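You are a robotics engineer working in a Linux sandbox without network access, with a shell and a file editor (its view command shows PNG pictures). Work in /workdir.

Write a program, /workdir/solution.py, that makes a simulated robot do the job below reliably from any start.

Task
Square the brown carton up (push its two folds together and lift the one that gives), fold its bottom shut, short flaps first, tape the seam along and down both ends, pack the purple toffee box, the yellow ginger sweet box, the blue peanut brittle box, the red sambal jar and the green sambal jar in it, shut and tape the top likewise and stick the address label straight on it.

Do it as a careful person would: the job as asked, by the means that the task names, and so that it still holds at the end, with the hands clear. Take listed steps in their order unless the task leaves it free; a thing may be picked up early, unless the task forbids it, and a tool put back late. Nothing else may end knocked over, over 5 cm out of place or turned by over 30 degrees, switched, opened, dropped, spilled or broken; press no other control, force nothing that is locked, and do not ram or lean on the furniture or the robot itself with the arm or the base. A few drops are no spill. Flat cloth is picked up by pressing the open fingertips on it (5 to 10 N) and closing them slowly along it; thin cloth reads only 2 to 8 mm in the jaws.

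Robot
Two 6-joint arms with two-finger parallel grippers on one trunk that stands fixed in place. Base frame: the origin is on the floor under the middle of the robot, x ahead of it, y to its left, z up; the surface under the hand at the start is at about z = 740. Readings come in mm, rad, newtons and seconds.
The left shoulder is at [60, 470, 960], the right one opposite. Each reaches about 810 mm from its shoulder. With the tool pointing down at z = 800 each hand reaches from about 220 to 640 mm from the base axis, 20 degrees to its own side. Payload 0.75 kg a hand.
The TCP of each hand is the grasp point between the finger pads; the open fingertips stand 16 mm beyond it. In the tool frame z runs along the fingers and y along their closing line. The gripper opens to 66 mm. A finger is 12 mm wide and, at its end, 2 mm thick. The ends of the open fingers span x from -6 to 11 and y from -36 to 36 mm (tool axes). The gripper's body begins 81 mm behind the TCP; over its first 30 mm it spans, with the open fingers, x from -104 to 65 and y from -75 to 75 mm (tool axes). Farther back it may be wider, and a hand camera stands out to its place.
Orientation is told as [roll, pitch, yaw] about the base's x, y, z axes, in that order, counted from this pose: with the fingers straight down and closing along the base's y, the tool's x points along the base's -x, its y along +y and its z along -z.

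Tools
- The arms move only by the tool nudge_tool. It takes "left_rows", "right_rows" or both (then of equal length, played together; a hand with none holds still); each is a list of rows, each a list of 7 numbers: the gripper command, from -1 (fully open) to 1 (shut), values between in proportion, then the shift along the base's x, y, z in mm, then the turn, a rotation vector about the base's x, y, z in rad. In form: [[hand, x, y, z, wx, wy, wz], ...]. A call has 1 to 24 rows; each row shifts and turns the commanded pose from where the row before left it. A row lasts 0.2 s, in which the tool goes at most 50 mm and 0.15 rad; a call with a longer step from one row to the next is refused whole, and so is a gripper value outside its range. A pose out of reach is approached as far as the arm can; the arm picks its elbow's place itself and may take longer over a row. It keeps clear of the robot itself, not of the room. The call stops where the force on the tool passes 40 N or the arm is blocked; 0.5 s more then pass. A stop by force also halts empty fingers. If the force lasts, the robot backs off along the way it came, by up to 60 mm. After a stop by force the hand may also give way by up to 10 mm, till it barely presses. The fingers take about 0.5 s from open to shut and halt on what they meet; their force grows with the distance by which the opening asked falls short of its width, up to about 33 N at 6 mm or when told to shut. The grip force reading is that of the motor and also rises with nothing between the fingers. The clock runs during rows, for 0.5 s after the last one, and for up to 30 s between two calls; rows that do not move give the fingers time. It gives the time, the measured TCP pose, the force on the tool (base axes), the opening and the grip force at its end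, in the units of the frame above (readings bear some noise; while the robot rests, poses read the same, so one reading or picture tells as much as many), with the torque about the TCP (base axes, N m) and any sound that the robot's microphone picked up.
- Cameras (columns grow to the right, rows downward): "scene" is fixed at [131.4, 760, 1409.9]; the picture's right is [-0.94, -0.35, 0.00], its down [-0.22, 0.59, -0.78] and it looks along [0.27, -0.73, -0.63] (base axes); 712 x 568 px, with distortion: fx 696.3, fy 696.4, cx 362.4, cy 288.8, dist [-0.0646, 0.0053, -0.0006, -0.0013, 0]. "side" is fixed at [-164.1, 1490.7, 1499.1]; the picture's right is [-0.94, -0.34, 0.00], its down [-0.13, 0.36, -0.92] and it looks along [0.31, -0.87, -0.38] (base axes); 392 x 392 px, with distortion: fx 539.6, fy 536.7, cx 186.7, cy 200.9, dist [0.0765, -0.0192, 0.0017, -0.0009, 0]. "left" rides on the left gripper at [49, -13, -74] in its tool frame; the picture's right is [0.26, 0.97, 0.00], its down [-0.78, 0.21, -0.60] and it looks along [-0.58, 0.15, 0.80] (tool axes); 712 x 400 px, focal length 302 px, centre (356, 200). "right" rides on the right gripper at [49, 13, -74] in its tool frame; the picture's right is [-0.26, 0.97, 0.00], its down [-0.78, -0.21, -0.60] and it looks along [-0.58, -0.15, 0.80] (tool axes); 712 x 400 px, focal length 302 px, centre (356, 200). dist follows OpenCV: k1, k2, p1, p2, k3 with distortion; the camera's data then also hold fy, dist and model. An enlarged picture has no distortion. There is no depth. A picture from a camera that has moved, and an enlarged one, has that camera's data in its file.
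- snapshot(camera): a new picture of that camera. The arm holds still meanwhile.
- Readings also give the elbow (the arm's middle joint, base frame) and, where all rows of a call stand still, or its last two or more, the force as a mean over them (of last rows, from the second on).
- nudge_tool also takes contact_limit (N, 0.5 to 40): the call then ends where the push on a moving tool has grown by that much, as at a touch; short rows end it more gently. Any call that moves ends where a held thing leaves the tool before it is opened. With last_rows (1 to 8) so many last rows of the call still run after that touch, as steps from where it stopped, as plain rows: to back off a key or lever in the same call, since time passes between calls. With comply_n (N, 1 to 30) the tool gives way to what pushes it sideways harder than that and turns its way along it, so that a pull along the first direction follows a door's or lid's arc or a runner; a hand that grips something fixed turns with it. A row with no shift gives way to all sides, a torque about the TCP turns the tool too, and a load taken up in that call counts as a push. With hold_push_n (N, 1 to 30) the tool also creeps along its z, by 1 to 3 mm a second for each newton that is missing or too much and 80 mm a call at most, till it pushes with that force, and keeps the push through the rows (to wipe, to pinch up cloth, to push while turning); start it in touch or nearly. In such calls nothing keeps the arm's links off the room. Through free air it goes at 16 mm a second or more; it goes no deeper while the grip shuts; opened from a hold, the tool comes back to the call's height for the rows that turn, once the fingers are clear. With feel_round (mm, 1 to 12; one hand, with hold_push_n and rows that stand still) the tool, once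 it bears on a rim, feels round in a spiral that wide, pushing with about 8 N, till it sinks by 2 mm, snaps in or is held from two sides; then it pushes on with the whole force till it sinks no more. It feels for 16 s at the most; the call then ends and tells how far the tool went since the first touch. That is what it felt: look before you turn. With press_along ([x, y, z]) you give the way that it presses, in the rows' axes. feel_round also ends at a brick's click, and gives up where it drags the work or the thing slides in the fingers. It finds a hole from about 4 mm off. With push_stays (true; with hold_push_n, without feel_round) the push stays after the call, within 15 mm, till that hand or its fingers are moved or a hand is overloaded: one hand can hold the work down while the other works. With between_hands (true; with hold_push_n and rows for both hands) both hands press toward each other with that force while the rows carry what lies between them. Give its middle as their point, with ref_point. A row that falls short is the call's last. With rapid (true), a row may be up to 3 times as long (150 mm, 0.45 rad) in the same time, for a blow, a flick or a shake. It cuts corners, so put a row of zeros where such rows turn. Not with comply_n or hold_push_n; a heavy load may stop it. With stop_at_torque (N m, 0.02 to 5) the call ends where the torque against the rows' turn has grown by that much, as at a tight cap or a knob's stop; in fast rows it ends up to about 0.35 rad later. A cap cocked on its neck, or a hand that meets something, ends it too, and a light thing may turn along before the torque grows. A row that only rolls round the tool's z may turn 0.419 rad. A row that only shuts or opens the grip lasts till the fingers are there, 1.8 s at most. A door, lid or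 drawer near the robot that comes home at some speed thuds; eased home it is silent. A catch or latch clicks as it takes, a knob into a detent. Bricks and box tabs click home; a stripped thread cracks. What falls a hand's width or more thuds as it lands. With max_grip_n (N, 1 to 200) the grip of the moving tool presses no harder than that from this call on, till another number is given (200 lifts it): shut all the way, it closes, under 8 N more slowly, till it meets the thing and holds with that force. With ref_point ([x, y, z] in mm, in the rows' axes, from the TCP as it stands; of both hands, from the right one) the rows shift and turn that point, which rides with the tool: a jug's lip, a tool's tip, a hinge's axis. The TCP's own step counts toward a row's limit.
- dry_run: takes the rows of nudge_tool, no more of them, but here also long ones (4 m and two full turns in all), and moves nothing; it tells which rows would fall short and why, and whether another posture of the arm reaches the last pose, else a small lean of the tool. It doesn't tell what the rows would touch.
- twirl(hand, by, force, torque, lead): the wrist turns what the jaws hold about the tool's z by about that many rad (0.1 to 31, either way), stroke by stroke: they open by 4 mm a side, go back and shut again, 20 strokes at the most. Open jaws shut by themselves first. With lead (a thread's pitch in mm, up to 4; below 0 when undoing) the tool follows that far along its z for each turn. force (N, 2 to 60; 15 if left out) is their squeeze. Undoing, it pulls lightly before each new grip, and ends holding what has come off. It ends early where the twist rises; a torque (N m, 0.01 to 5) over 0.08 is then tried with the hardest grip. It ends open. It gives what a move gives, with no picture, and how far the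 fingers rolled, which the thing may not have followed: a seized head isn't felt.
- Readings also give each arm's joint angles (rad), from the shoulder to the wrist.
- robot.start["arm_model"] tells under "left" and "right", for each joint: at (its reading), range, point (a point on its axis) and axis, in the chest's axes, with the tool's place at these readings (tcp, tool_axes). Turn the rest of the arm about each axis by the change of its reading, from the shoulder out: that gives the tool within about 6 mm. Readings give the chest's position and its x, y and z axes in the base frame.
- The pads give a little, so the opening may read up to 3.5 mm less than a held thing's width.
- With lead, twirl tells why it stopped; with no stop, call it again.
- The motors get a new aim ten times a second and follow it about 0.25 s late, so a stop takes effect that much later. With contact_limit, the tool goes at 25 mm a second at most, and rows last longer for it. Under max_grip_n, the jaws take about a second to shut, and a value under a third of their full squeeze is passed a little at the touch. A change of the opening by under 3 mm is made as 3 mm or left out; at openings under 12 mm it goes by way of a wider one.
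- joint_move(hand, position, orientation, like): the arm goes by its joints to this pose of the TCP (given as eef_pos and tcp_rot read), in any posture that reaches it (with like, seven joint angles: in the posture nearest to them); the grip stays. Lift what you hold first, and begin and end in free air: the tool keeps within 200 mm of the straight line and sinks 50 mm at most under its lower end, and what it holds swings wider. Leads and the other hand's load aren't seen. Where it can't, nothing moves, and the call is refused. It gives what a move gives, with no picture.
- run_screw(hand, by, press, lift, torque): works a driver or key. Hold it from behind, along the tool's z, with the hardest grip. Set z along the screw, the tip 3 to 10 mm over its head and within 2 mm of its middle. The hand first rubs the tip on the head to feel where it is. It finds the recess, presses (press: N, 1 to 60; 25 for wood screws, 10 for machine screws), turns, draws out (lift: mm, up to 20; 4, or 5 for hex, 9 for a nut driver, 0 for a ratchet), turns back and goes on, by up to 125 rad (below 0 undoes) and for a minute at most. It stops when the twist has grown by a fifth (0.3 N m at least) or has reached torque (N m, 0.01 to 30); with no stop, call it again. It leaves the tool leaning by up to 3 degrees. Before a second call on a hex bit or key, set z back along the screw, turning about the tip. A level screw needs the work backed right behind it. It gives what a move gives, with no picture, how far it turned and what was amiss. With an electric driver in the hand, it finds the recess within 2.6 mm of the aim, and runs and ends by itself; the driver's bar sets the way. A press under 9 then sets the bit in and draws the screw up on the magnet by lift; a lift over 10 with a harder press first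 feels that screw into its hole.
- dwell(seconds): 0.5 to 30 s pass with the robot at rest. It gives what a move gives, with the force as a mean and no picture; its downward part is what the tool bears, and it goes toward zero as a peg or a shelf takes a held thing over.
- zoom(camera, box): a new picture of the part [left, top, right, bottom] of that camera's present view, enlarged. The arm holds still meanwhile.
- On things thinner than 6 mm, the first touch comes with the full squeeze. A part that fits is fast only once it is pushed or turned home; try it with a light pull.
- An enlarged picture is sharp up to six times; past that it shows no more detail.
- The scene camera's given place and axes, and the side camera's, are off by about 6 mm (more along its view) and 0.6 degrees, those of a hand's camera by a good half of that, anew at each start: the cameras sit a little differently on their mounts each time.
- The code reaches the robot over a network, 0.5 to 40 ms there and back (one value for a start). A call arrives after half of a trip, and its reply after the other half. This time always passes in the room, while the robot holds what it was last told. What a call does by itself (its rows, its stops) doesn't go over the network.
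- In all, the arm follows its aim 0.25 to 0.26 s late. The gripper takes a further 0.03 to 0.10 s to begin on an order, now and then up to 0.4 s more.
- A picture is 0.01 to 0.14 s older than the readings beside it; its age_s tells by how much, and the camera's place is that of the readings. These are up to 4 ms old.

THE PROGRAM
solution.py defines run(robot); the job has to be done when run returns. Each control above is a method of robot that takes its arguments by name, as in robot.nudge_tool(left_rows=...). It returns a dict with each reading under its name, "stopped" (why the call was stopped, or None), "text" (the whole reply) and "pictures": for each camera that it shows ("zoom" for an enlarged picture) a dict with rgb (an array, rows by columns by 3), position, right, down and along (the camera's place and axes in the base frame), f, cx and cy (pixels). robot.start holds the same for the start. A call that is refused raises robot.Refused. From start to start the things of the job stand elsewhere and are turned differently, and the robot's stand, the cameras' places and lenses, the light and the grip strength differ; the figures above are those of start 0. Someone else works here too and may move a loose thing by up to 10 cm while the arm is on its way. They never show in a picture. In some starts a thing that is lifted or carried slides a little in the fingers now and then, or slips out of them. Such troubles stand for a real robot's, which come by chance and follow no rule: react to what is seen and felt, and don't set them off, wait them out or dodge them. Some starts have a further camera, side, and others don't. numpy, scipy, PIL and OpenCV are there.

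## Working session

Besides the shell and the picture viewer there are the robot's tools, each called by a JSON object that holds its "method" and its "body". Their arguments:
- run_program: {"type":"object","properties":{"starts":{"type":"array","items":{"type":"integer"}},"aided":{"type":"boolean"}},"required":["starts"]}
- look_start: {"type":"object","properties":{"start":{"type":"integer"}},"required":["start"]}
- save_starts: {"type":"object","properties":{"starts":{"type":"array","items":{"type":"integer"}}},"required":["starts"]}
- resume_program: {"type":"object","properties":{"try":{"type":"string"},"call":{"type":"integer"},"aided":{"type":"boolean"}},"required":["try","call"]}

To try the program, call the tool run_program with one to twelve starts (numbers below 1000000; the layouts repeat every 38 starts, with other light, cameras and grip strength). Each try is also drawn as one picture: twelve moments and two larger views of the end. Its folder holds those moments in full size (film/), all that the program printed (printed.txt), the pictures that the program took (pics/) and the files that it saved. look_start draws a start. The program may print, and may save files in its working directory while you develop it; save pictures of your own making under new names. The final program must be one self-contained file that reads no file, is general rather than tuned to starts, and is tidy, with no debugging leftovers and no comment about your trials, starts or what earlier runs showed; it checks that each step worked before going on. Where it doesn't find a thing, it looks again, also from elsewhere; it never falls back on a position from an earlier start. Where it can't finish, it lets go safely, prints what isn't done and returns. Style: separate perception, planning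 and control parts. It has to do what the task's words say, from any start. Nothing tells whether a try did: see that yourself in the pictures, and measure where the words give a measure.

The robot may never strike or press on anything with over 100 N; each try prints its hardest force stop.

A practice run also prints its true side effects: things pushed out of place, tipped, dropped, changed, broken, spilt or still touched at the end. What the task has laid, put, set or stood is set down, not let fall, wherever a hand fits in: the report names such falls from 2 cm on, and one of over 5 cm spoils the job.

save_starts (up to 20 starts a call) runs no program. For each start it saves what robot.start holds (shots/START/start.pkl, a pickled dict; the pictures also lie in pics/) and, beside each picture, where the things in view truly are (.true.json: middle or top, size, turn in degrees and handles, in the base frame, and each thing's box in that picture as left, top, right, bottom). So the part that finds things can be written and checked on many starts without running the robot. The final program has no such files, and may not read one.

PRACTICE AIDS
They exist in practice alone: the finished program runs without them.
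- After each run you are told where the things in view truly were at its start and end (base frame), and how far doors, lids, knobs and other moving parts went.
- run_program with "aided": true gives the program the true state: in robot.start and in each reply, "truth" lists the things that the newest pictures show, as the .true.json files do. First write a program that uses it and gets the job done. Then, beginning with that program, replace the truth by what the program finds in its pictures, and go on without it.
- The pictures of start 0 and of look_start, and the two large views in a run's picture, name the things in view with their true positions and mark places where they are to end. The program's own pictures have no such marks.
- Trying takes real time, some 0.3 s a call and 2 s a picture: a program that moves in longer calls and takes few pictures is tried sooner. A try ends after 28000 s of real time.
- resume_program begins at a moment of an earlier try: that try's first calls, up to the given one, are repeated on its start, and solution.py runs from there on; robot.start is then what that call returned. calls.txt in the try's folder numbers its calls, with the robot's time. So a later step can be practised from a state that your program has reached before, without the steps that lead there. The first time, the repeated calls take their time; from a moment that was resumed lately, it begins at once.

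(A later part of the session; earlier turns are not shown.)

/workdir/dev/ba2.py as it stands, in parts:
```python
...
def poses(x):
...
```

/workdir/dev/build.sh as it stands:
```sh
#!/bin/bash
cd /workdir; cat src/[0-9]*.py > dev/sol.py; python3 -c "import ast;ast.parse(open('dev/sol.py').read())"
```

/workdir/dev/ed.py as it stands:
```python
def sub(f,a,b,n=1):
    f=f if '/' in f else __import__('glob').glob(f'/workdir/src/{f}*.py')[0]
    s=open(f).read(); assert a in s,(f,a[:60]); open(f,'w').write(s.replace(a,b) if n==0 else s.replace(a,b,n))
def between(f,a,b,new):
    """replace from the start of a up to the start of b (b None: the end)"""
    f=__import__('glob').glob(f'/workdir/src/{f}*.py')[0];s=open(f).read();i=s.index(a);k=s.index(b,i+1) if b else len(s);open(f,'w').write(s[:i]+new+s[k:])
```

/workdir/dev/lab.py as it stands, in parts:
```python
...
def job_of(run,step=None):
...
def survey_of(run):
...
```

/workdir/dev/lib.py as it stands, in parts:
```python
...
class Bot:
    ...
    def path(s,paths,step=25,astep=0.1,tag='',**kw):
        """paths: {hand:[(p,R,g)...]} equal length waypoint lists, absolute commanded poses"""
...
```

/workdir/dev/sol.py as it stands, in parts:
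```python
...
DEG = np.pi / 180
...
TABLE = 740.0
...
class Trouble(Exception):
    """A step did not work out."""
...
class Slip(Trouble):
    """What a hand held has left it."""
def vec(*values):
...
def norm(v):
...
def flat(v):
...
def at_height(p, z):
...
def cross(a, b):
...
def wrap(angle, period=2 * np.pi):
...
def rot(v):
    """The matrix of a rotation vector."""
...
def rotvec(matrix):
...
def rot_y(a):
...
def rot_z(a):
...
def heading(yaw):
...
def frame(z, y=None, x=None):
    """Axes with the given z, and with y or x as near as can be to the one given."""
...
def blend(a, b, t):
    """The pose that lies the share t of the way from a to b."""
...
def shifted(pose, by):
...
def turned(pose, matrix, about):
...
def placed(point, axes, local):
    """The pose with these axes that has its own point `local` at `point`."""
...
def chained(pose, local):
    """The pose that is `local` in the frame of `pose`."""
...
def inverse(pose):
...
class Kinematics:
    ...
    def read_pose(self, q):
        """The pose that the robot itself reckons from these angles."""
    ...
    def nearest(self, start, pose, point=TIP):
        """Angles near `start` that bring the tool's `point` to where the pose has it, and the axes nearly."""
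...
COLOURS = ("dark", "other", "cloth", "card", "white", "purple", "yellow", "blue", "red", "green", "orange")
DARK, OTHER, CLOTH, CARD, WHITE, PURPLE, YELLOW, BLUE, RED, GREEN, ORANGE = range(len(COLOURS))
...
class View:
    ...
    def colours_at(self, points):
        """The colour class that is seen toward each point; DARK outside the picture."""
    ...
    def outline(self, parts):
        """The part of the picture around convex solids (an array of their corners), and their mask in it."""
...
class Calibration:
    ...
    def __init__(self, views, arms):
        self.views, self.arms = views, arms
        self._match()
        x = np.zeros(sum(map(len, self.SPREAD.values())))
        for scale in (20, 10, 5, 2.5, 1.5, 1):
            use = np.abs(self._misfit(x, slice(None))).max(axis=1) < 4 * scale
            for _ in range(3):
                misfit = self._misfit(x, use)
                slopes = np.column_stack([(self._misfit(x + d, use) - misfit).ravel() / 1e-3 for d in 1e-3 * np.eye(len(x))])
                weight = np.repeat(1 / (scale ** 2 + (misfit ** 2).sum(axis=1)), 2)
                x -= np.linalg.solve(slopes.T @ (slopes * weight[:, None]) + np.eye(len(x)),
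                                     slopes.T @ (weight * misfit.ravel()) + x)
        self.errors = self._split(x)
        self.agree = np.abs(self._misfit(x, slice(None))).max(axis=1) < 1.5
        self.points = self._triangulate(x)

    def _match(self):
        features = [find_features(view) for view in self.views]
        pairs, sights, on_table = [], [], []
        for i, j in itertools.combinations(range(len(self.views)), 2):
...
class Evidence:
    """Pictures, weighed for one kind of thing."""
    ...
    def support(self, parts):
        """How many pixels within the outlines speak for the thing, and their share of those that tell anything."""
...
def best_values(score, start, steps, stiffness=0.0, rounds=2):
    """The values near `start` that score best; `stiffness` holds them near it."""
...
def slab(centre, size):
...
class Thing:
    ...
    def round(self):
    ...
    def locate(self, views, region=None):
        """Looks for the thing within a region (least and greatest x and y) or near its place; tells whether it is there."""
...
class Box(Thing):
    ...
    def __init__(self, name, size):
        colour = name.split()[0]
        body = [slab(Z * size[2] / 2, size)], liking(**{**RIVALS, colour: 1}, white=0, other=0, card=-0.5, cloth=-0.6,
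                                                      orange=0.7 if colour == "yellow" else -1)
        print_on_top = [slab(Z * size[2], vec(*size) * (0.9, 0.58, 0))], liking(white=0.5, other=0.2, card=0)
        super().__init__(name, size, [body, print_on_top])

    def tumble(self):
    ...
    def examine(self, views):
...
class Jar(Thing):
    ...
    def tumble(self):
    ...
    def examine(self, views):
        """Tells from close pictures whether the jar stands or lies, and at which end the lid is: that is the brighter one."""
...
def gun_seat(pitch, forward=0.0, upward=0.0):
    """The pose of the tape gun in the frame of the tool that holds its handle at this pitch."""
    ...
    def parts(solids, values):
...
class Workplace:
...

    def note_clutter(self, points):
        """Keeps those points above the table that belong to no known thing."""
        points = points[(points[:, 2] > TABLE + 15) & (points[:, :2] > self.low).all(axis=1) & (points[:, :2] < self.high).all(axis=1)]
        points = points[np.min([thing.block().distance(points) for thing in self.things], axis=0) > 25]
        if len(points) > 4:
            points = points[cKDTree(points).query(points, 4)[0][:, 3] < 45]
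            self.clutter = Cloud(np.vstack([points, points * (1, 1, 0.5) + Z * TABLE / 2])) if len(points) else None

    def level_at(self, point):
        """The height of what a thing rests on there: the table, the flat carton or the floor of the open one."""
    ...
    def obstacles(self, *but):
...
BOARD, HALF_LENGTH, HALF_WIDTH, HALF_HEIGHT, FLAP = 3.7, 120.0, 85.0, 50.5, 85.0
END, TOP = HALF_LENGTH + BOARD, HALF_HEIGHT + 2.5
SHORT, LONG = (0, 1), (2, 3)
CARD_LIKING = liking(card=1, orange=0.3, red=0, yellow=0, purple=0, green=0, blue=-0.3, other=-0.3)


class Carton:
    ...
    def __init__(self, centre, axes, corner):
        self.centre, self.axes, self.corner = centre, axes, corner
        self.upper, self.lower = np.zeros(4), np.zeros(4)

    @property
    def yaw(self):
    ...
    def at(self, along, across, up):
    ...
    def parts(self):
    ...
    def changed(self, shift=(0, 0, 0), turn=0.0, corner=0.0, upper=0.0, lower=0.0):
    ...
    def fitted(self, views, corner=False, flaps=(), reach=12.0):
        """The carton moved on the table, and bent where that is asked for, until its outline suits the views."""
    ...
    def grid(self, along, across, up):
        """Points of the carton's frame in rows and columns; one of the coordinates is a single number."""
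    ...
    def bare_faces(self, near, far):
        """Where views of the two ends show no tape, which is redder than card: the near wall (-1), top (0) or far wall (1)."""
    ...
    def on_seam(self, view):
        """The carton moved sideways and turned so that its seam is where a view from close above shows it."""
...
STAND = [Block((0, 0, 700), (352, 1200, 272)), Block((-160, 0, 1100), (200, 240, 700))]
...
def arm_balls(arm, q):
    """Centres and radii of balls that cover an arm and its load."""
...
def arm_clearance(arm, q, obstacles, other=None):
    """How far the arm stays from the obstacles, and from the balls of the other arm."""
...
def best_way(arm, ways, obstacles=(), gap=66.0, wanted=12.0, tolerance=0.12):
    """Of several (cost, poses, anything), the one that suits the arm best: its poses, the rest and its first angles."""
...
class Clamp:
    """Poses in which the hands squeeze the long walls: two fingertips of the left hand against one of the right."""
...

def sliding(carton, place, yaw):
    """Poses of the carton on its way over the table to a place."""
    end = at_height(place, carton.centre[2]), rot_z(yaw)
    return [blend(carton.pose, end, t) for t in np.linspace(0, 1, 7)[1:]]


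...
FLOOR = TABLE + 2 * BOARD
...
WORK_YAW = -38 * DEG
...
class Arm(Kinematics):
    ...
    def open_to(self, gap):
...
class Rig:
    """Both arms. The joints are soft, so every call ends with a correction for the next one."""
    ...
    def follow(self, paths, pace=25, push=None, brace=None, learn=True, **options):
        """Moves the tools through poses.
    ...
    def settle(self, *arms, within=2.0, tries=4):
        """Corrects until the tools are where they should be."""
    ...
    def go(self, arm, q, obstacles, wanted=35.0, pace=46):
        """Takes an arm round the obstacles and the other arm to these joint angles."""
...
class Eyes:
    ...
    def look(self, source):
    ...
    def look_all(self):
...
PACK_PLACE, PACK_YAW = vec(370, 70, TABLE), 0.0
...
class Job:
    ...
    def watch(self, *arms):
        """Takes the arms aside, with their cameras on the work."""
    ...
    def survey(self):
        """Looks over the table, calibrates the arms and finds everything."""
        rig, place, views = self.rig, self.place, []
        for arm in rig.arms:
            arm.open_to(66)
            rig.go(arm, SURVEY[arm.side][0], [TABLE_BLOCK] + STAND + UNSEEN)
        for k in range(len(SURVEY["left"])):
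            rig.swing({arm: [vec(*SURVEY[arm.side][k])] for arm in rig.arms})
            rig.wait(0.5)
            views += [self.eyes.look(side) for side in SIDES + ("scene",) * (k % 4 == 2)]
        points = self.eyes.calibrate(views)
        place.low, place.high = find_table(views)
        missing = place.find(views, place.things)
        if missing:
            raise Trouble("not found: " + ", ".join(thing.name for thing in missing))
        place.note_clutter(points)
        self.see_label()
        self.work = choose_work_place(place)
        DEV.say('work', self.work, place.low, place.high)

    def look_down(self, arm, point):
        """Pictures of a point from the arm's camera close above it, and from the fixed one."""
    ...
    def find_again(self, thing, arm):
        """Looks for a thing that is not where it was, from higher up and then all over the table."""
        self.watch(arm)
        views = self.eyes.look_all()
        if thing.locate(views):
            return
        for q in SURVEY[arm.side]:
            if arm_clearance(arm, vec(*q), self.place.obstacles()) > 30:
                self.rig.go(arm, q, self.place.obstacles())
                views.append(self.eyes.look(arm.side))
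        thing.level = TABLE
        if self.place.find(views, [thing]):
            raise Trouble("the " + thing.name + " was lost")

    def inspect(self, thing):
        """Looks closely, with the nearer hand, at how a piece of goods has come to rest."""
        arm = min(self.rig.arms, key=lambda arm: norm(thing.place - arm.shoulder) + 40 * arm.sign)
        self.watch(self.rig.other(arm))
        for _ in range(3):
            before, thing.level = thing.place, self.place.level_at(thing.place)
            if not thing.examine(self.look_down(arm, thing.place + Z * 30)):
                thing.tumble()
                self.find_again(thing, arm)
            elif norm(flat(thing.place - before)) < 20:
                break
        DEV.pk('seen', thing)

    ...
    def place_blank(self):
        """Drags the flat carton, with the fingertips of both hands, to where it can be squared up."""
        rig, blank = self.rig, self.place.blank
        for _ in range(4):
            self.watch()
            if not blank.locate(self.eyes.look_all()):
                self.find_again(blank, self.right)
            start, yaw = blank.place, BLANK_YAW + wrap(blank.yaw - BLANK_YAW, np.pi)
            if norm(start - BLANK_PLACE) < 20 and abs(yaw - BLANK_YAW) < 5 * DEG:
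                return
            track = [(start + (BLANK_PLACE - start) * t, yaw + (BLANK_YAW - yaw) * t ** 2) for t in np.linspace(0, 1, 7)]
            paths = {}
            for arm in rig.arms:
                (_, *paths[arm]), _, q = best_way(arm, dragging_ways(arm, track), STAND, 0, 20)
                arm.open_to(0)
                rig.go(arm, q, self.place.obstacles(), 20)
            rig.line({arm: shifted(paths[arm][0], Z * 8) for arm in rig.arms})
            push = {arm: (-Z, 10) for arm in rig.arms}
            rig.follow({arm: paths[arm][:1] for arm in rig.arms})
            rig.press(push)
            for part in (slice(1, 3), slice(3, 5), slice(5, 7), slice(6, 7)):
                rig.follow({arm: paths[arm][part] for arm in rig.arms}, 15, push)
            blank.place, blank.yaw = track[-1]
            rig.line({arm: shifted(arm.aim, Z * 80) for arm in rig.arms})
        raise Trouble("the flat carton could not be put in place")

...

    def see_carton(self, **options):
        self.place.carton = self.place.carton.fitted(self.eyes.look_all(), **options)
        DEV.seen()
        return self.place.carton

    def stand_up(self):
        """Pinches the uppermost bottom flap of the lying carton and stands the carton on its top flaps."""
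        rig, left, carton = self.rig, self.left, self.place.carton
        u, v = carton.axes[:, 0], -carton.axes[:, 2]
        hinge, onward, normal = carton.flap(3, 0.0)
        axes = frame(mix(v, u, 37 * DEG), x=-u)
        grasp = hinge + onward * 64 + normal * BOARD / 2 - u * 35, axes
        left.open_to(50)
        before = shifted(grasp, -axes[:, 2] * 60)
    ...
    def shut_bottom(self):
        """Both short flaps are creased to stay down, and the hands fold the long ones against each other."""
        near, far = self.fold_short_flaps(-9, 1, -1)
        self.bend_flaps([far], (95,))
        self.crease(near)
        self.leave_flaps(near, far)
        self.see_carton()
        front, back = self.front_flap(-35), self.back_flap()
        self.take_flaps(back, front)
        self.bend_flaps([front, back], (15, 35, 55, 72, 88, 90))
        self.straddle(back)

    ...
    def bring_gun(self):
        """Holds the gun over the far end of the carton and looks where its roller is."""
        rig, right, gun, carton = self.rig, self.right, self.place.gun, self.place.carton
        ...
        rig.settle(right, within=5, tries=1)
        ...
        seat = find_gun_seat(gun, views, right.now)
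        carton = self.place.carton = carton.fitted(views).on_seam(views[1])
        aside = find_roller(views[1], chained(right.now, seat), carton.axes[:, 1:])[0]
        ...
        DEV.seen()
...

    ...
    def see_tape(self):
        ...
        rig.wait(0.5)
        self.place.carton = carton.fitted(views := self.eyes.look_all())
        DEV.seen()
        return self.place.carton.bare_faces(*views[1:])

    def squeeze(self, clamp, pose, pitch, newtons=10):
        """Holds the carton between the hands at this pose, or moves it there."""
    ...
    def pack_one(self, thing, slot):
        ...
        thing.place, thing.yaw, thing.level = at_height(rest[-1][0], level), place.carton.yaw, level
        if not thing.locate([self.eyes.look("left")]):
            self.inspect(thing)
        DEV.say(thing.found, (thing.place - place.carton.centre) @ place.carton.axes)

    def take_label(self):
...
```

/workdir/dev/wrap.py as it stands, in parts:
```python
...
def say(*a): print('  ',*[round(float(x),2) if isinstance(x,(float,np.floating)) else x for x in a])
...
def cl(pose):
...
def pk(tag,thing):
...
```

```bash
cd /workdir; sed -n 20,100p src/24_carton.py; cd dev; python3 - <<'E'
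from lab import *
j=job_of('109_start73','fail')[0];t=j.place.piece['blue'];P=j.place.clutter.tree.data;P=P[:len(P)//2];print(len(P));print(P[np.linalg.norm(P-t.place,axis=1)<130].round())
E
```

```text
        return np.arctan2(self.axes[1, 0], self.axes[0, 0])

    @property
    def pose(self):
        return self.centre, self.axes

    def at(self, along, across, up):
        return self.centre + self.axes @ vec(along, across, up)

    def side(self, k):
        """The middle of a wall's inner face, its outward normal and the direction along it."""
        sign, long, short = 2 * (k % 2) - 1, self.axes[:, 0], self.axes @ heading(self.corner)
        if k in SHORT:
            return self.centre + long * sign * HALF_LENGTH, cross(short, self.axes[:, 2]) * sign, short
        return self.centre + short * sign * HALF_WIDTH, self.axes[:, 1] * sign, long

    def flap(self, k, angle, end=1):
        """The middle of a flap's hinge, the direction to its free edge and the normal of its outer face."""
        middle, outward, _ = self.side(k)
        up = self.axes[:, 2] * end
        return middle + up * (HALF_HEIGHT - 3.5 * (k in SHORT)), mix(up, -outward, angle), mix(outward, up, angle)

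    def boards(self):
        """The middles of the boards, their axes (as rows) and their sizes."""
        boards = []
        for k in range(4):
            middle, outward, along = self.side(k)
            span = 2 * (HALF_WIDTH if k in SHORT else HALF_LENGTH)
            boards.append((middle + outward * BOARD / 2, (along, self.axes[:, 2], outward), (span, 2 * HALF_HEIGHT, BOARD)))
            for end, angles in ((1, self.upper), (-1, self.lower)):
                hinge, onward, normal = self.flap(k, angles[k], end)
                boards.append((hinge + onward * FLAP / 2 + normal * BOARD / 2, (along, onward, normal),
                               (span - 12 * (k in SHORT), FLAP, BOARD)))
        return (np.array(part) for part in zip(*boards))

    def parts(self):
        middles, axes, sizes = self.boards()
        return middles[:, None] + (box_corners(1.0)[None] * sizes[:, None]) @ axes

    def distance(self, points):
        middles, axes, sizes = self.boards()
        beyond = np.abs(np.einsum("bij,bnj->bni", axes, points[None] - middles[:, None])) - sizes[:, None] / 2
        return (np.linalg.norm(np.maximum(beyond, 0), axis=2) + np.minimum(beyond.max(axis=2), 0)).min(axis=0)

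    def changed(self, shift=(0, 0, 0), turn=0.0, corner=0.0, upper=0.0, lower=0.0):
        other = Carton(self.centre + shift, rot_z(turn) @ self.axes, self.corner + corner)
        if abs(self.axes[2, 1]) > 0.9:
            other.centre = at_height(other.centre, TABLE + BOARD + HALF_WIDTH * np.sin(other.corner))
        other.upper, other.lower = self.upper + upper, self.lower + lower
        return other

    def fitted(self, views, corner=False, flaps=(), reach=12.0):
        """The carton moved on the table, and bent where that is asked for, until its outline suits the views."""
        evidence, flaps = Evidence(views, CARD_LIKING), list(flaps)

        def variant(values):
            upper, values = np.zeros(4), np.r_[values, np.zeros(5)]
            upper[flaps] = values[3 + corner:][:len(flaps)]
            return self.changed(flat(values), values[2], values[3] * corner, upper)

        values = best_values(lambda v: evidence.score(variant(v).parts()), np.zeros(3), (reach, reach, reach / 120))
        steps = np.r_[4, 4, 0.03, [0.08] * corner, [0.15] * len(flaps)]
        if len(steps) > 3:
            values = best_values(lambda v: evidence.score(variant(v).parts()), np.r_[values, 0 * steps[3:]], steps, 5.0, 3)
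        best = variant(values)
        pixels, best.share = evidence.support(best.parts())
        if pixels < 3000 or best.share < 0.85:
            raise Trouble("the carton was not seen where it should be")
        return best



    def grid(self, along, across, up):
        """Points of the carton's frame in rows and columns; one of the coordinates is a single number."""
        return self.centre + np.stack(np.meshgrid(along, across, up, indexing="ij"), -1).squeeze() @ self.axes.T

    def bare_faces(self, near, far):
        """Where views of the two ends show no tape, which is redder than card: the near wall (-1), top (0) or far wall (1)."""
        across = np.arange(-66, 66.1, 2.0)

        def redness(view, grid):
248
[[692.  58. 781.]
 [685.  55. 757.]
 [694.  60. 776.]
 [685.  55. 756.]
 [696.  54. 778.]
 [693.  37. 767.]
 [699.  82. 782.]
 [685.  55. 756.]
 [685.  55. 756.]
 [685.  55. 756.]
 [698.  55. 778.]
 [698.  55. 778.]
 [685.  55. 756.]
 [699.  82. 782.]
 [697.  55. 778.]
 [561. 153. 804.]
 [703.  81. 789.]
 [675. 195. 762.]
 [681. 210. 763.]
 [690. 193. 777.]
 [683. 196. 767.]
 [576. 155. 836.]
 [683. 195. 766.]
 [675. 224. 759.]
 [680. 211. 765.]
 [687.  72. 762.]
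 [677. 191. 762.]
 [683.  56. 758.]
 [689. 193. 776.]
 [703.  82. 792.]
 [685.  55. 758.]
 [682.  80. 756.]
 [687.  57. 757.]
 [688.  68. 800.]
 [676. 206. 760.]
 [686. 197. 768.]
 [676. 207. 760.]
 [682.  80. 756.]
 [694.  81. 776.]
 [689. 193. 776.]
 [703.  82. 792.]
 [685. 195. 768.]
 [681. 210. 763.]
 [685. 196. 768.]
 [576. 155. 836.]
 [683. 195. 766.]
 [687.  72. 762.]
 [684.  55. 759.]
 [579. 156. 837.]
 [678. 223. 757.]
 [684. 195. 768.]
 [700.  80. 787.]
 [697. 187. 800.]
 [683. 194. 769.]
 [685. 195. 768.]
 [684. 193. 769.]
 [676. 223. 756.]
 [684. 216. 769.]
 [674. 200. 757.]
 [686.  72. 761.]]
```

```bash
cd /workdir/dev; python3 - <<'E'
from ed import *
sub('22','def note_clutter(self, points):\n        """Keeps those points above the table that belong to no known thing."""\n','''def note_clutter(self, points, views):
        """Keeps those points above the table that belong to no known thing, and through which the table is not seen."""
        seen = np.array([view.colours_at(points) for view in views])
        points = points[(seen == CLOTH).sum(axis=0) < 0.3 * (seen != DARK).sum(axis=0)]
''')
sub('50','place.note_clutter(points)','place.note_clutter(points, views)')
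sub('22','''        colour = name.split()[0]
        body = [slab''','''        colour = name.split()[0]
        self.colour = COLOURS.index(colour)
        body = [slab''')
between('24','        best = variant(values)\n','    def grid(','''        return variant(values).rated(evidence)

    def rated(self, evidence):
        pixels, self.share = evidence.support(self.parts())
        self.score = evidence.score(self.parts()) * (pixels > 3000 and self.share > 0.85)
        return self

    def rolled(self, angle, about, shift=0.0):
        """The carton with its far end turned up by the angle."""
        other = self.changed()
        other.centre, other.axes = shifted(turned(self.pose, rot(-self.axes[:, 1] * angle), about), shift)
        return other

    @property
    def roll(self):
        """The angle by which the far end has been turned up from upright."""
        return np.arctan2(self.axes[:, 2] @ cross(Z, self.axes[:, 1]), self.axes[2, 2])

    def resting(self, roll):
        """The carton on the table at this roll."""
        other = self.rolled(roll - self.roll, self.at(*BALANCE))
        other.centre[2] += TABLE - other.parts()[..., 2].min()
        return other

    def swung(self, views):
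        """The carton that hangs between the hands, turned until its outline suits the views."""
        evidence, along = Evidence(views, CARD_LIKING), cross(self.axes[:, 1], Z)

        def variant(values):
            return self.rolled(values[0], self.at(*BALANCE), along * values[1] + Z * values[2])

        def score(values):
            return evidence.score(variant(values).parts())

        start = max((vec(angle * DEG, 0, 0) for angle in range(0, 360, 10)), key=score)
        return variant(best_values(score, start, (0.1, 5, 5), 30.0)).rated(evidence)

    def holds(self, thing, view):
        """Tells whether a view from above shows the thing's colour through the opening."""
        window, mask = view.outline(np.array([slab(Z * HALF_HEIGHT, (2 * HALF_LENGTH - 10, 2 * HALF_WIDTH - 10, 0))]) @ self.axes.T + self.centre)
        DEV.say('holds', (view.colours[window][mask > 0] == thing.colour).sum())
        return (view.colours[window][mask > 0] == thing.colour).sum() > 300

''')
sub('24','SHORT, LONG = (0, 1), (2, 3)\n','SHORT, LONG = (0, 1), (2, 3)\nBALANCE = vec(0, 0, 14)\n')
sub('24','''        self.upper, self.lower = np.zeros(4), np.zeros(4)
''','''        self.upper, self.lower = np.zeros(4), np.zeros(4)
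        self.score = self.share = 0.0
''')
between('52','    def see_carton(','    def stand_up(','''    def see_carton(self, guesses=None, views=None, **options):
        """Fits the carton, or the best of several guesses at how it rests, to new pictures."""
        views = views or self.eyes.look_all()
        for more in ({}, {"reach": 45}):
            best = max((guess.fitted(views, **{**options, **more}) for guess in guesses or [self.place.carton]), key=lambda c: c.score)
            if best.score > 0:
                self.place.carton = best
                DEV.seen()
                return best
        raise Trouble("the carton was not seen where it should be")

''')
sub('56','carton = self.place.carton = carton.fitted(views).on_seam(views[1])','carton = self.place.carton = self.see_carton(views=views).on_seam(views[1])')
sub('56','''        self.place.carton = carton.fitted(views := self.eyes.look_all())
        DEV.seen()
        return self.place.carton.bare_faces(*views[1:])''','''        views = self.eyes.look_all()
        return self.see_carton(views=views).bare_faces(*views[1:])''')
between('32','def sliding(','FLOOR =','''def level_pose(point, across, roll=0.0):
    """A frame at the point whose y is `across`, with its far end turned up by the roll."""
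    return point, frame(Z, y=across) @ rot_y(-roll)


def rolling_pitch(roll):
    """How far the left hand leans while it rolls the carton, so that it keeps off the table."""
    return np.interp(roll, (0, 2.2, np.pi), (28, 5, -18))


def way_to_rest(carton, roll):
    """The carton's rest, upright if can be, that the hands reach from their present roll; and their roll there."""
    for rest in np.array((0, 180, 90, -90)) * DEG:
        end = np.pi / 2 + wrap(roll + rest - carton.roll - np.pi / 2)
        if -22 * DEG < end < 202 * DEG and (rest or abs(end - np.pi / 2) > 38 * DEG):
            return carton.resting(rest), end


''')
between('58','    def squeeze(',None,'''    def squeeze(self, clamp, poses, pitches, newtons):
        """Moves the carton through poses while the hands press against it."""
        n = poses[-1][1][:, 1]
        self.rig.follow({self.left: [clamp.left(pose, pitch) for pose, pitch in zip(poses, pitches)],
                         self.right: [clamp.right(pose) for pose in poses]},
                        20, brace={self.left: -n * newtons, self.right: n * newtons}, learn=False)
        DEV.cl(poses[-1])
        if abs((self.left.where - self.right.where) @ n - 2 * (HALF_WIDTH + BOARD + 3)) > 18:
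            raise Slip("the carton is not between the hands")

    def take_carton(self, clamp, pose, pitch):
        rig, left, right = self.rig, self.left, self.right
        left.open_to(66)
        right.open_to(0)
        for arm, before in ((left, clamp.left(pose, pitch, 25)), (right, clamp.right(pose, 25))):
            rig.go(arm, best_way(arm, [(0, [before], None)])[2], self.place.obstacles(), 15)
        rig.settle(left, right, within=3.5, tries=2)
        rig.follow({left: [clamp.left(pose, pitch)], right: [clamp.right(pose)]}, 10, learn=False)
        self.squeeze(clamp, [pose], [pitch], 10)

    def leave_carton(self, across):
        self.rig.follow({arm: [shifted(arm.aim, -across * arm.sign * away) for away in (2, 25)] for arm in self.rig.arms}, 10, learn=False)

    def slide_carton(self, point, yaw, newtons):
        """Slides the carton over the table between the hands until it is seen at its place."""
        for more in (0, 4, 7, 9):
            carton = self.place.carton
            start = level_pose(carton.centre, carton.axes[:, 1])
            end = at_height(point, carton.centre[2]), rot_z(yaw)
            if norm(start[0] - end[0]) < 20 and norm(rotvec(end[1] @ start[1].T)) < 6 * DEG:
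                return
            clamp, way = Clamp(-45, 14 if carton.centre[2] < TABLE + 80 else -14), [blend(start, end, t / 6) for t in range(1, 7)]
            try:
                self.take_carton(clamp, start, 42)
                for part in (way[:3], way[3:]):
                    self.squeeze(clamp, part, [42] * 3, newtons + more)
                    carton.centre, carton.axes = chained(part[-1], chained(inverse(start), carton.pose))
                    start = part[-1]
            except Slip:
                pass
            self.leave_carton(start[1][:, 1])
            self.watch()
            self.see_carton(reach=20)
        raise Trouble("the carton could not be slid to its place")

    def roll_carton(self):
        """Lifts the carton about its centre of weight and turns it toward upright; looks how it hangs before it sets it down."""
        carton, clamp = self.place.carton, Clamp(0, 0)
        grip, across, high = carton.at(*BALANCE), carton.axes[:, 1], PACK_PLACE + Z * 192
        roll = 0.0 if carton.axes[2, 2] < -0.5 else np.pi / 2
        end = roll - carton.roll if roll else np.pi

        def move(points, rolls, across):
            self.squeeze(clamp, [level_pose(p, across, r) for p, r in zip(points, rolls)], rolling_pitch(rolls), 17)

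        self.take_carton(clamp, level_pose(grip, across, roll), rolling_pitch(roll))
        move([at_height(grip, high[2])], [roll], across)
        across = heading(PACK_YAW + np.pi / 2)
        for rolls in np.split(np.linspace(roll, end, 13)[1:], 4):
            move([high] * 3, rolls, across)
        carton.centre, carton.axes = placed(high, rot_z(PACK_YAW), BALANCE)
        hanging = carton.swung(self.eyes.look_all())
        DEV.say('hangs', hanging.roll / DEG, hanging.share, hanging.at(*BALANCE) - high)
        if hanging.score <= 0:
            raise Slip("the carton is not between the hands")
        self.place.carton, last = way_to_rest(hanging, end)
        rolls = np.linspace(end, last, int(abs(last - end) / 0.25) + 2)
        move([high] * len(rolls), rolls, across)
        low = high + Z * (self.place.carton.at(*BALANCE) - hanging.at(*BALANCE))
        move([low + Z * 20], [last], across)
        move([low + Z * 8, low - Z * 3], [last] * 2, across)

    def turn_over(self):
        """Turns the carton onto its taped bottom."""
        self.slide_carton(PACK_PLACE, PACK_YAW, 11)
        carton = self.place.carton
        carton.axes, carton.corner = carton.axes @ rot_y(np.pi), np.pi - carton.corner
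        carton.upper, carton.lower = carton.lower, carton.upper
        for _ in range(4):
            try:
                self.roll_carton()
            except Slip:
                pass
            self.leave_carton(carton.axes[:, 1])
            self.watch()
            carton = self.see_carton([self.place.carton.resting(k * np.pi / 2) for k in range(4)], reach=20)
            if carton.axes[2, 2] > 0.9:
                return self.slide_carton(PACK_PLACE, PACK_YAW, 11)
        raise Trouble("the carton could not be turned over")

    def bring_back(self):
        """Slides the packed carton to where the hands can shut and tape it."""
        self.see_carton()
        self.slide_carton(self.work, WORK_YAW, 15)
''')
between('50','        for _ in range(3):\n            before, thing.level','        DEV.pk(\'seen\'','''        for _ in range(3):
            before, thing.level = thing.place, self.place.level_at(thing.place)
            if thing.level != FLOOR and thing.examine(self.look_down(arm, thing.place + Z * 30)):
                if norm(flat(thing.place - before)) < 20:
                    break
            elif carton and carton.holds(thing, self.look_down(arm, carton.centre + Z * 60)[0]):
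                thing.place = at_height(carton.centre, FLOOR)
                break
            else:
                thing.level = TABLE
                thing.tumble()
                self.find_again(thing, arm)
''')
sub('50','''        self.watch(self.rig.other(arm))
        for _ in range(3):
            before, thing.level''','''        carton = self.place.carton
        self.watch(self.rig.other(arm))
        for _ in range(3):
            before, thing.level''')
sub('60','''        if not thing.locate([self.eyes.look("left")]):
            self.inspect(thing)
        DEV.say(thing.found, (thing.place - place.carton.centre) @ place.carton.axes)
''','''        if not place.carton.holds(thing, self.eyes.look("left")):
            self.inspect(thing)
''')
sub('58','''        self.see_carton()
        self.slide_carton(self.work''','''        self.watch()
        self.see_carton()
        self.slide_carton(self.work''')
E
bash build.sh; python3 - <<'E'
from lab import *
import sol;sol.DEV=sys.modules['wrap']
for s in (73,41):
    j=job_of(f'109_start{s}','survey')[0];V=survey_of(f'109_start{s}');P=j.place.clutter.tree.data;P=P[:len(P)//2]
    seen=np.array([v.colours_at(P) for v in V]);sh=(seen==CLOTH).sum(0)/((seen!=DARK).sum(0)+1e-9)
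    print(len(P),(sh<.3).sum(),'min x kept',P[sh<.3][:,0].min(),'dropped',P[sh>=.3][::3][:8].round(), sh[P[:,0]<620].round(2))
E
cat > ../solution.py <<'E'
import sys,os;sys.path.insert(0,'/workdir/dev')
from wrap import *
def run(robot):
    sys.stdout=open('log.txt','w',buffering=1)
    rig=Rig(robot);out=[]
    a=rig.right
    for yaw in (23,0,-20):
      R=rot_z(yaw*DEG)@inverse(gun_seat(40*DEG))[1]
      for y in (-400,-470,-540):
        rig.go(a,best_way(a,[(0,[(vec(400,y,920),R)],None)])[2],STAND)
        for z in (764,810,850,900):
            p0,R0=a.read_pose(a.sent);p=vec(400,y,z)
            rows=[[-1,*map(float,p-p0),*map(float,rotvec(R@R0.T))]]+[[-1,-7.,0,0,0,0,0]]*23
            t=robot.dry_run(right_rows=rows)['text'];m=re.search(r'row (\d+): ([^;]*); short by ([\d.]+)',t)
            if m:
                x=400-7*(int(m[1])-1)+float(m[3]);q=a.nearest(a.q,(vec(x,y,z),R));P,r=arm_balls(a,q);d=np.linalg.norm((P-a.shoulder)[:,:2],axis=1)-r;d[-2:]=999;d[P[:,2]-r>980]=999;i=d.argmin()
                print(yaw,y,z,'x',x,m[2][-12:],'q3',round(q[2]/DEG),'stand',round(arm_clearance(a,q,STAND)),'col',round(d[i]),i,P[i].round())
E
```

```text
248 243 min x kept 328.95208650390026 dropped [[561. 153. 804.]
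 [576. 155. 836.]] [0.6 0.  0.4 0.9 0.  0.  0.4 0.6]
120 119 min x kept 642.9617560071111 dropped [[627.  63. 763.]] []Traceback (most recent call last):
  File "<stdin>", line 61, in <module>
  File "/workdir/dev/ed.py", line 6, in between
    f=__import__('glob').glob(f'/workdir/src/{f}*.py')[0];s=open(f).read();i=s.index(a);k=s.index(b,i+1) if b else len(s);open(f,'w').write(s[:i]+new+s[k:])
                                                                                          ~~~~~~~^^^^^^^
ValueError: substring not found
```

{"method": "run_program", "body": {"starts": [47], "aided": true}}

```text
start 47: the program ran to its end; ended at 43 s after 50 calls; force stops 0; side effects: none; picture: runs/110_start47/film.png
truly, at the start (base frame, mm): purple toffee box middle [532.0, 26.0, 756.0], turned 106.0 degrees; brown carton inside top [228.0, -98.0, 828.0], turned -71.0 degrees; yellow ginger sweet box middle [412.0, 319.0, 755.0], turned 168.0 degrees; blue peanut brittle box middle [379.0, 209.0, 757.0], turned -57.0 degrees; red sambal jar middle [245.0, 184.0, 770.0], turned -107.0 degrees; green sambal jar middle [218.0, 349.0, 770.0], turned -147.0 degrees; address label middle [611.0, -388.0, 815.0], turned -126.0 degrees; brown carton back top flap middle [414.0, -213.0, 752.0], turned to 0.0 degrees (shut 90.0, open 0.0); brown carton back wall middle [325.0, -244.0, 752.0], turned to 178.0 degrees (shut 90.0, open 0.0); brown carton right top flap middle [422.0, -248.0, 745.0], turned to -0.0 degrees (shut 90.0, open 0.0); brown carton front top flap middle [358.0, -53.0, 742.0], turned to 0.0 degrees (shut 90.0, open 0.0); brown carton back bottom flap middle [236.0, -275.0, 752.0], turned to 0.0 degrees (shut 90.0, open 0.0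); brown carton left top flap middle [343.0, -21.0, 749.0], turned to 0.0 degrees (shut 90.0, open 0.0); brown carton right bottom flap middle [251.0, -307.0, 745.0], turned to -0.0 degrees (shut 90.0, open 0.0); brown carton left wall middle [258.0, -50.0, 749.0], turned to 2.0 degrees (shut 90.0, open 0.0); red tape gun middle [355.0, -433.0, 769.0], turned 23.0 degrees
truly, at the end (base frame, mm): purple toffee box middle [532.0, 26.0, 756.0], turned 106.0 degrees; brown carton inside top [228.0, -98.0, 828.0], turned -71.0 degrees; yellow ginger sweet box middle [412.0, 319.0, 755.0], turned 168.0 degrees; blue peanut brittle box middle [379.0, 209.0, 757.0], turned -57.0 degrees; red sambal jar middle [245.0, 184.0, 770.0], turned -107.0 degrees; green sambal jar middle [218.0, 349.0, 770.0], turned -147.0 degrees; address label middle [611.0, -388.0, 815.0], turned -126.0 degrees; red tape gun middle [355.0, -433.0, 769.0], turned 23.0 degrees; label feeder middle [632.0, -403.0, 777.0], turned -126.0 degrees; brown carton left top flap middle [343.0, -21.0, 749.0], turned to 0.0 degrees (shut 90.0, open 0.0); brown carton right bottom flap middle [251.0, -307.0, 745.0], turned to -0.0 degrees (shut 90.0, open 0.0); brown carton front top flap middle [358.0, -53.0, 742.0], turned to 0.0 degrees (shut 90.0, open 0.0); brown carton left wall middle [258.0, -50.0, 749.0], turned to 2.0 degrees (shut 90.0, open 0.0); brown carton right top flap middle [422.0, -248.0, 745.0], turned to -0.0 degrees (shut 90.0, open 0.0); brown carton back wall middle [325.0, -244.0, 752.0], turned to 178.0 degrees (shut 90.0, open 0.0); brown carton back bottom flap middle [236.0, -275.0, 752.0], turned to 0.0 degrees (shut 90.0, open 0.0)
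truly, parts that move: brown carton back top flap turns from 90 (shut) to 0 (open) degrees: 0 at the start, 0 to 0 on the way, 0 at the end; brown carton back wall turns from 90 (shut) to 0 (open) degrees: 178 at the start, 178 to 178 on the way, 178 at the end; brown carton right top flap turns from 90 (shut) to 0 (open) degrees: -0 at the start, -0 to -0 on the way, -0 at the end; brown carton front top flap turns from 90 (shut) to 0 (open) degrees: 0 at the start, 0 to 0 on the way, 0 at the end; brown carton back bottom flap turns from 90 (shut) to 0 (open) degrees: 0 at the start, 0 to 0 on the way, 0 at the end; brown carton left top flap turns from 90 (shut) to 0 (open) degrees: 0 at the start, 0 to 0 on the way, 0 at the end; brown carton right bottom flap turns from 90 (shut) to 0 (open) degrees: -0 at the start, -0 to -0 on the way, -0 at the end; brown carton left wall turns from 90 (shut) to 0 (open) degrees: 2 at the start, 2 to 2 on the way, 2 at the end
```

```bash
cd /workdir; cat runs/110_start*/log.txt
```

```text
23 -400 764 x 335.0 robot's body q3 159 stand 3 col 119 21 [ 220. -454.  979.]
23 -400 810 x 335.0 robot's body q3 160 stand 6 col 120 18 [ 208. -459.  848.]
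23 -400 850 x 326.0 robot's body q3 160 stand 34 col 111 18 [ 199. -458.  893.]
23 -400 900 x 288.0 robot's body q3 164 stand 70 col 72 18 [ 159. -456.  934.]
23 -470 764 x 334.0 robot's body q3 158 stand 2 col 125 21 [ 218. -523.  979.]
23 -470 810 x 334.0 robot's body q3 159 stand 4 col 126 20 [ 225. -520.  958.]
23 -470 850 x 325.0 robot's body q3 160 stand 27 col 116 20 [ 215. -518.  998.]
23 -470 900 x 288.0 robot's body q3 162 stand 71 col 85 18 [ 158. -525.  935.]
23 -540 764 x 335.0 robot's body q3 152 stand 2 col 152 21 [ 214. -588.  978.]
23 -540 810 x 335.0 robot's body q3 153 stand 4 col 138 21 [ 203. -580. 1022.]
23 -540 850 x 252.0 robot's body q3 163 stand 22 col 97 20 [ 141. -588.  997.]
0 -400 764 x 341.0 robot's body q3 157 stand -3 col 128 21 [ 213. -396.  979.]
0 -400 810 x 341.0 robot's body q3 158 stand 0 col 131 18 [ 201. -396.  848.]
0 -400 850 x 327.0 robot's body q3 159 stand 27 col 118 18 [ 187. -398.  890.]
0 -400 900 x 286.0 robot's body q3 162 stand 71 col 82 18 [ 145. -401.  935.]
0 -470 764 x 462.0 he shoulder) q3 136 stand 118 col 216 21 [ 317. -461.  976.]
0 -470 810 x 483.0 this posture q3 133 stand 138 col 224 21 [ 326. -466. 1017.]
0 -470 850 x 439.0 this posture q3 142 stand 104 col 210 18 [ 298. -468.  885.]
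0 -470 900 x 302.0 robot's body q3 163 stand 70 col 73 18 [ 161. -472.  934.]
0 -540 764 x 341.0 robot's body q3 157 stand -3 col 128 21 [ 213. -544.  979.]
0 -540 810 x 340.0 robot's body q3 158 stand -1 col 130 18 [ 200. -544.  849.]
0 -540 850 x 328.0 robot's body q3 159 stand 28 col 119 18 [ 188. -542.  890.]
0 -540 900 x 292.0 robot's body q3 161 stand 71 col 87 18 [ 151. -539.  935.]
-20 -400 764 x 337.0 robot's body q3 152 stand 2 col 149 21 [ 214. -357.  979.]
-20 -400 810 x 337.0 robot's body q3 154 stand 3 col 135 21 [ 203. -366. 1022.]
-20 -400 850 x 252.0 robot's body q3 164 stand 22 col 91 20 [ 139. -358.  997.]
-20 -470 764 x 337.0 robot's body q3 158 stand 2 col 123 21 [ 219. -423.  979.]
-20 -470 810 x 337.0 robot's body q3 159 stand 4 col 126 20 [ 226. -425.  959.]
-20 -470 850 x 327.0 robot's body q3 160 stand 27 col 115 20 [ 215. -427.  999.]
-20 -470 900 x 288.0 robot's body q3 163 stand 71 col 79 18 [ 156. -422.  935.]
-20 -540 764 x 337.0 robot's body q3 159 stand 2 col 119 18 [ 206. -489.  800.]
-20 -540 810 x 337.0 robot's body q3 160 stand 5 col 120 18 [ 207. -487.  848.]
-20 -540 850 x 329.0 robot's body q3 159 stand 38 col 113 18 [ 200. -488.  897.]
-20 -540 900 x 300.0 robot's body q3 162 stand 70 col 82 18 [ 168. -490.  934.]
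```

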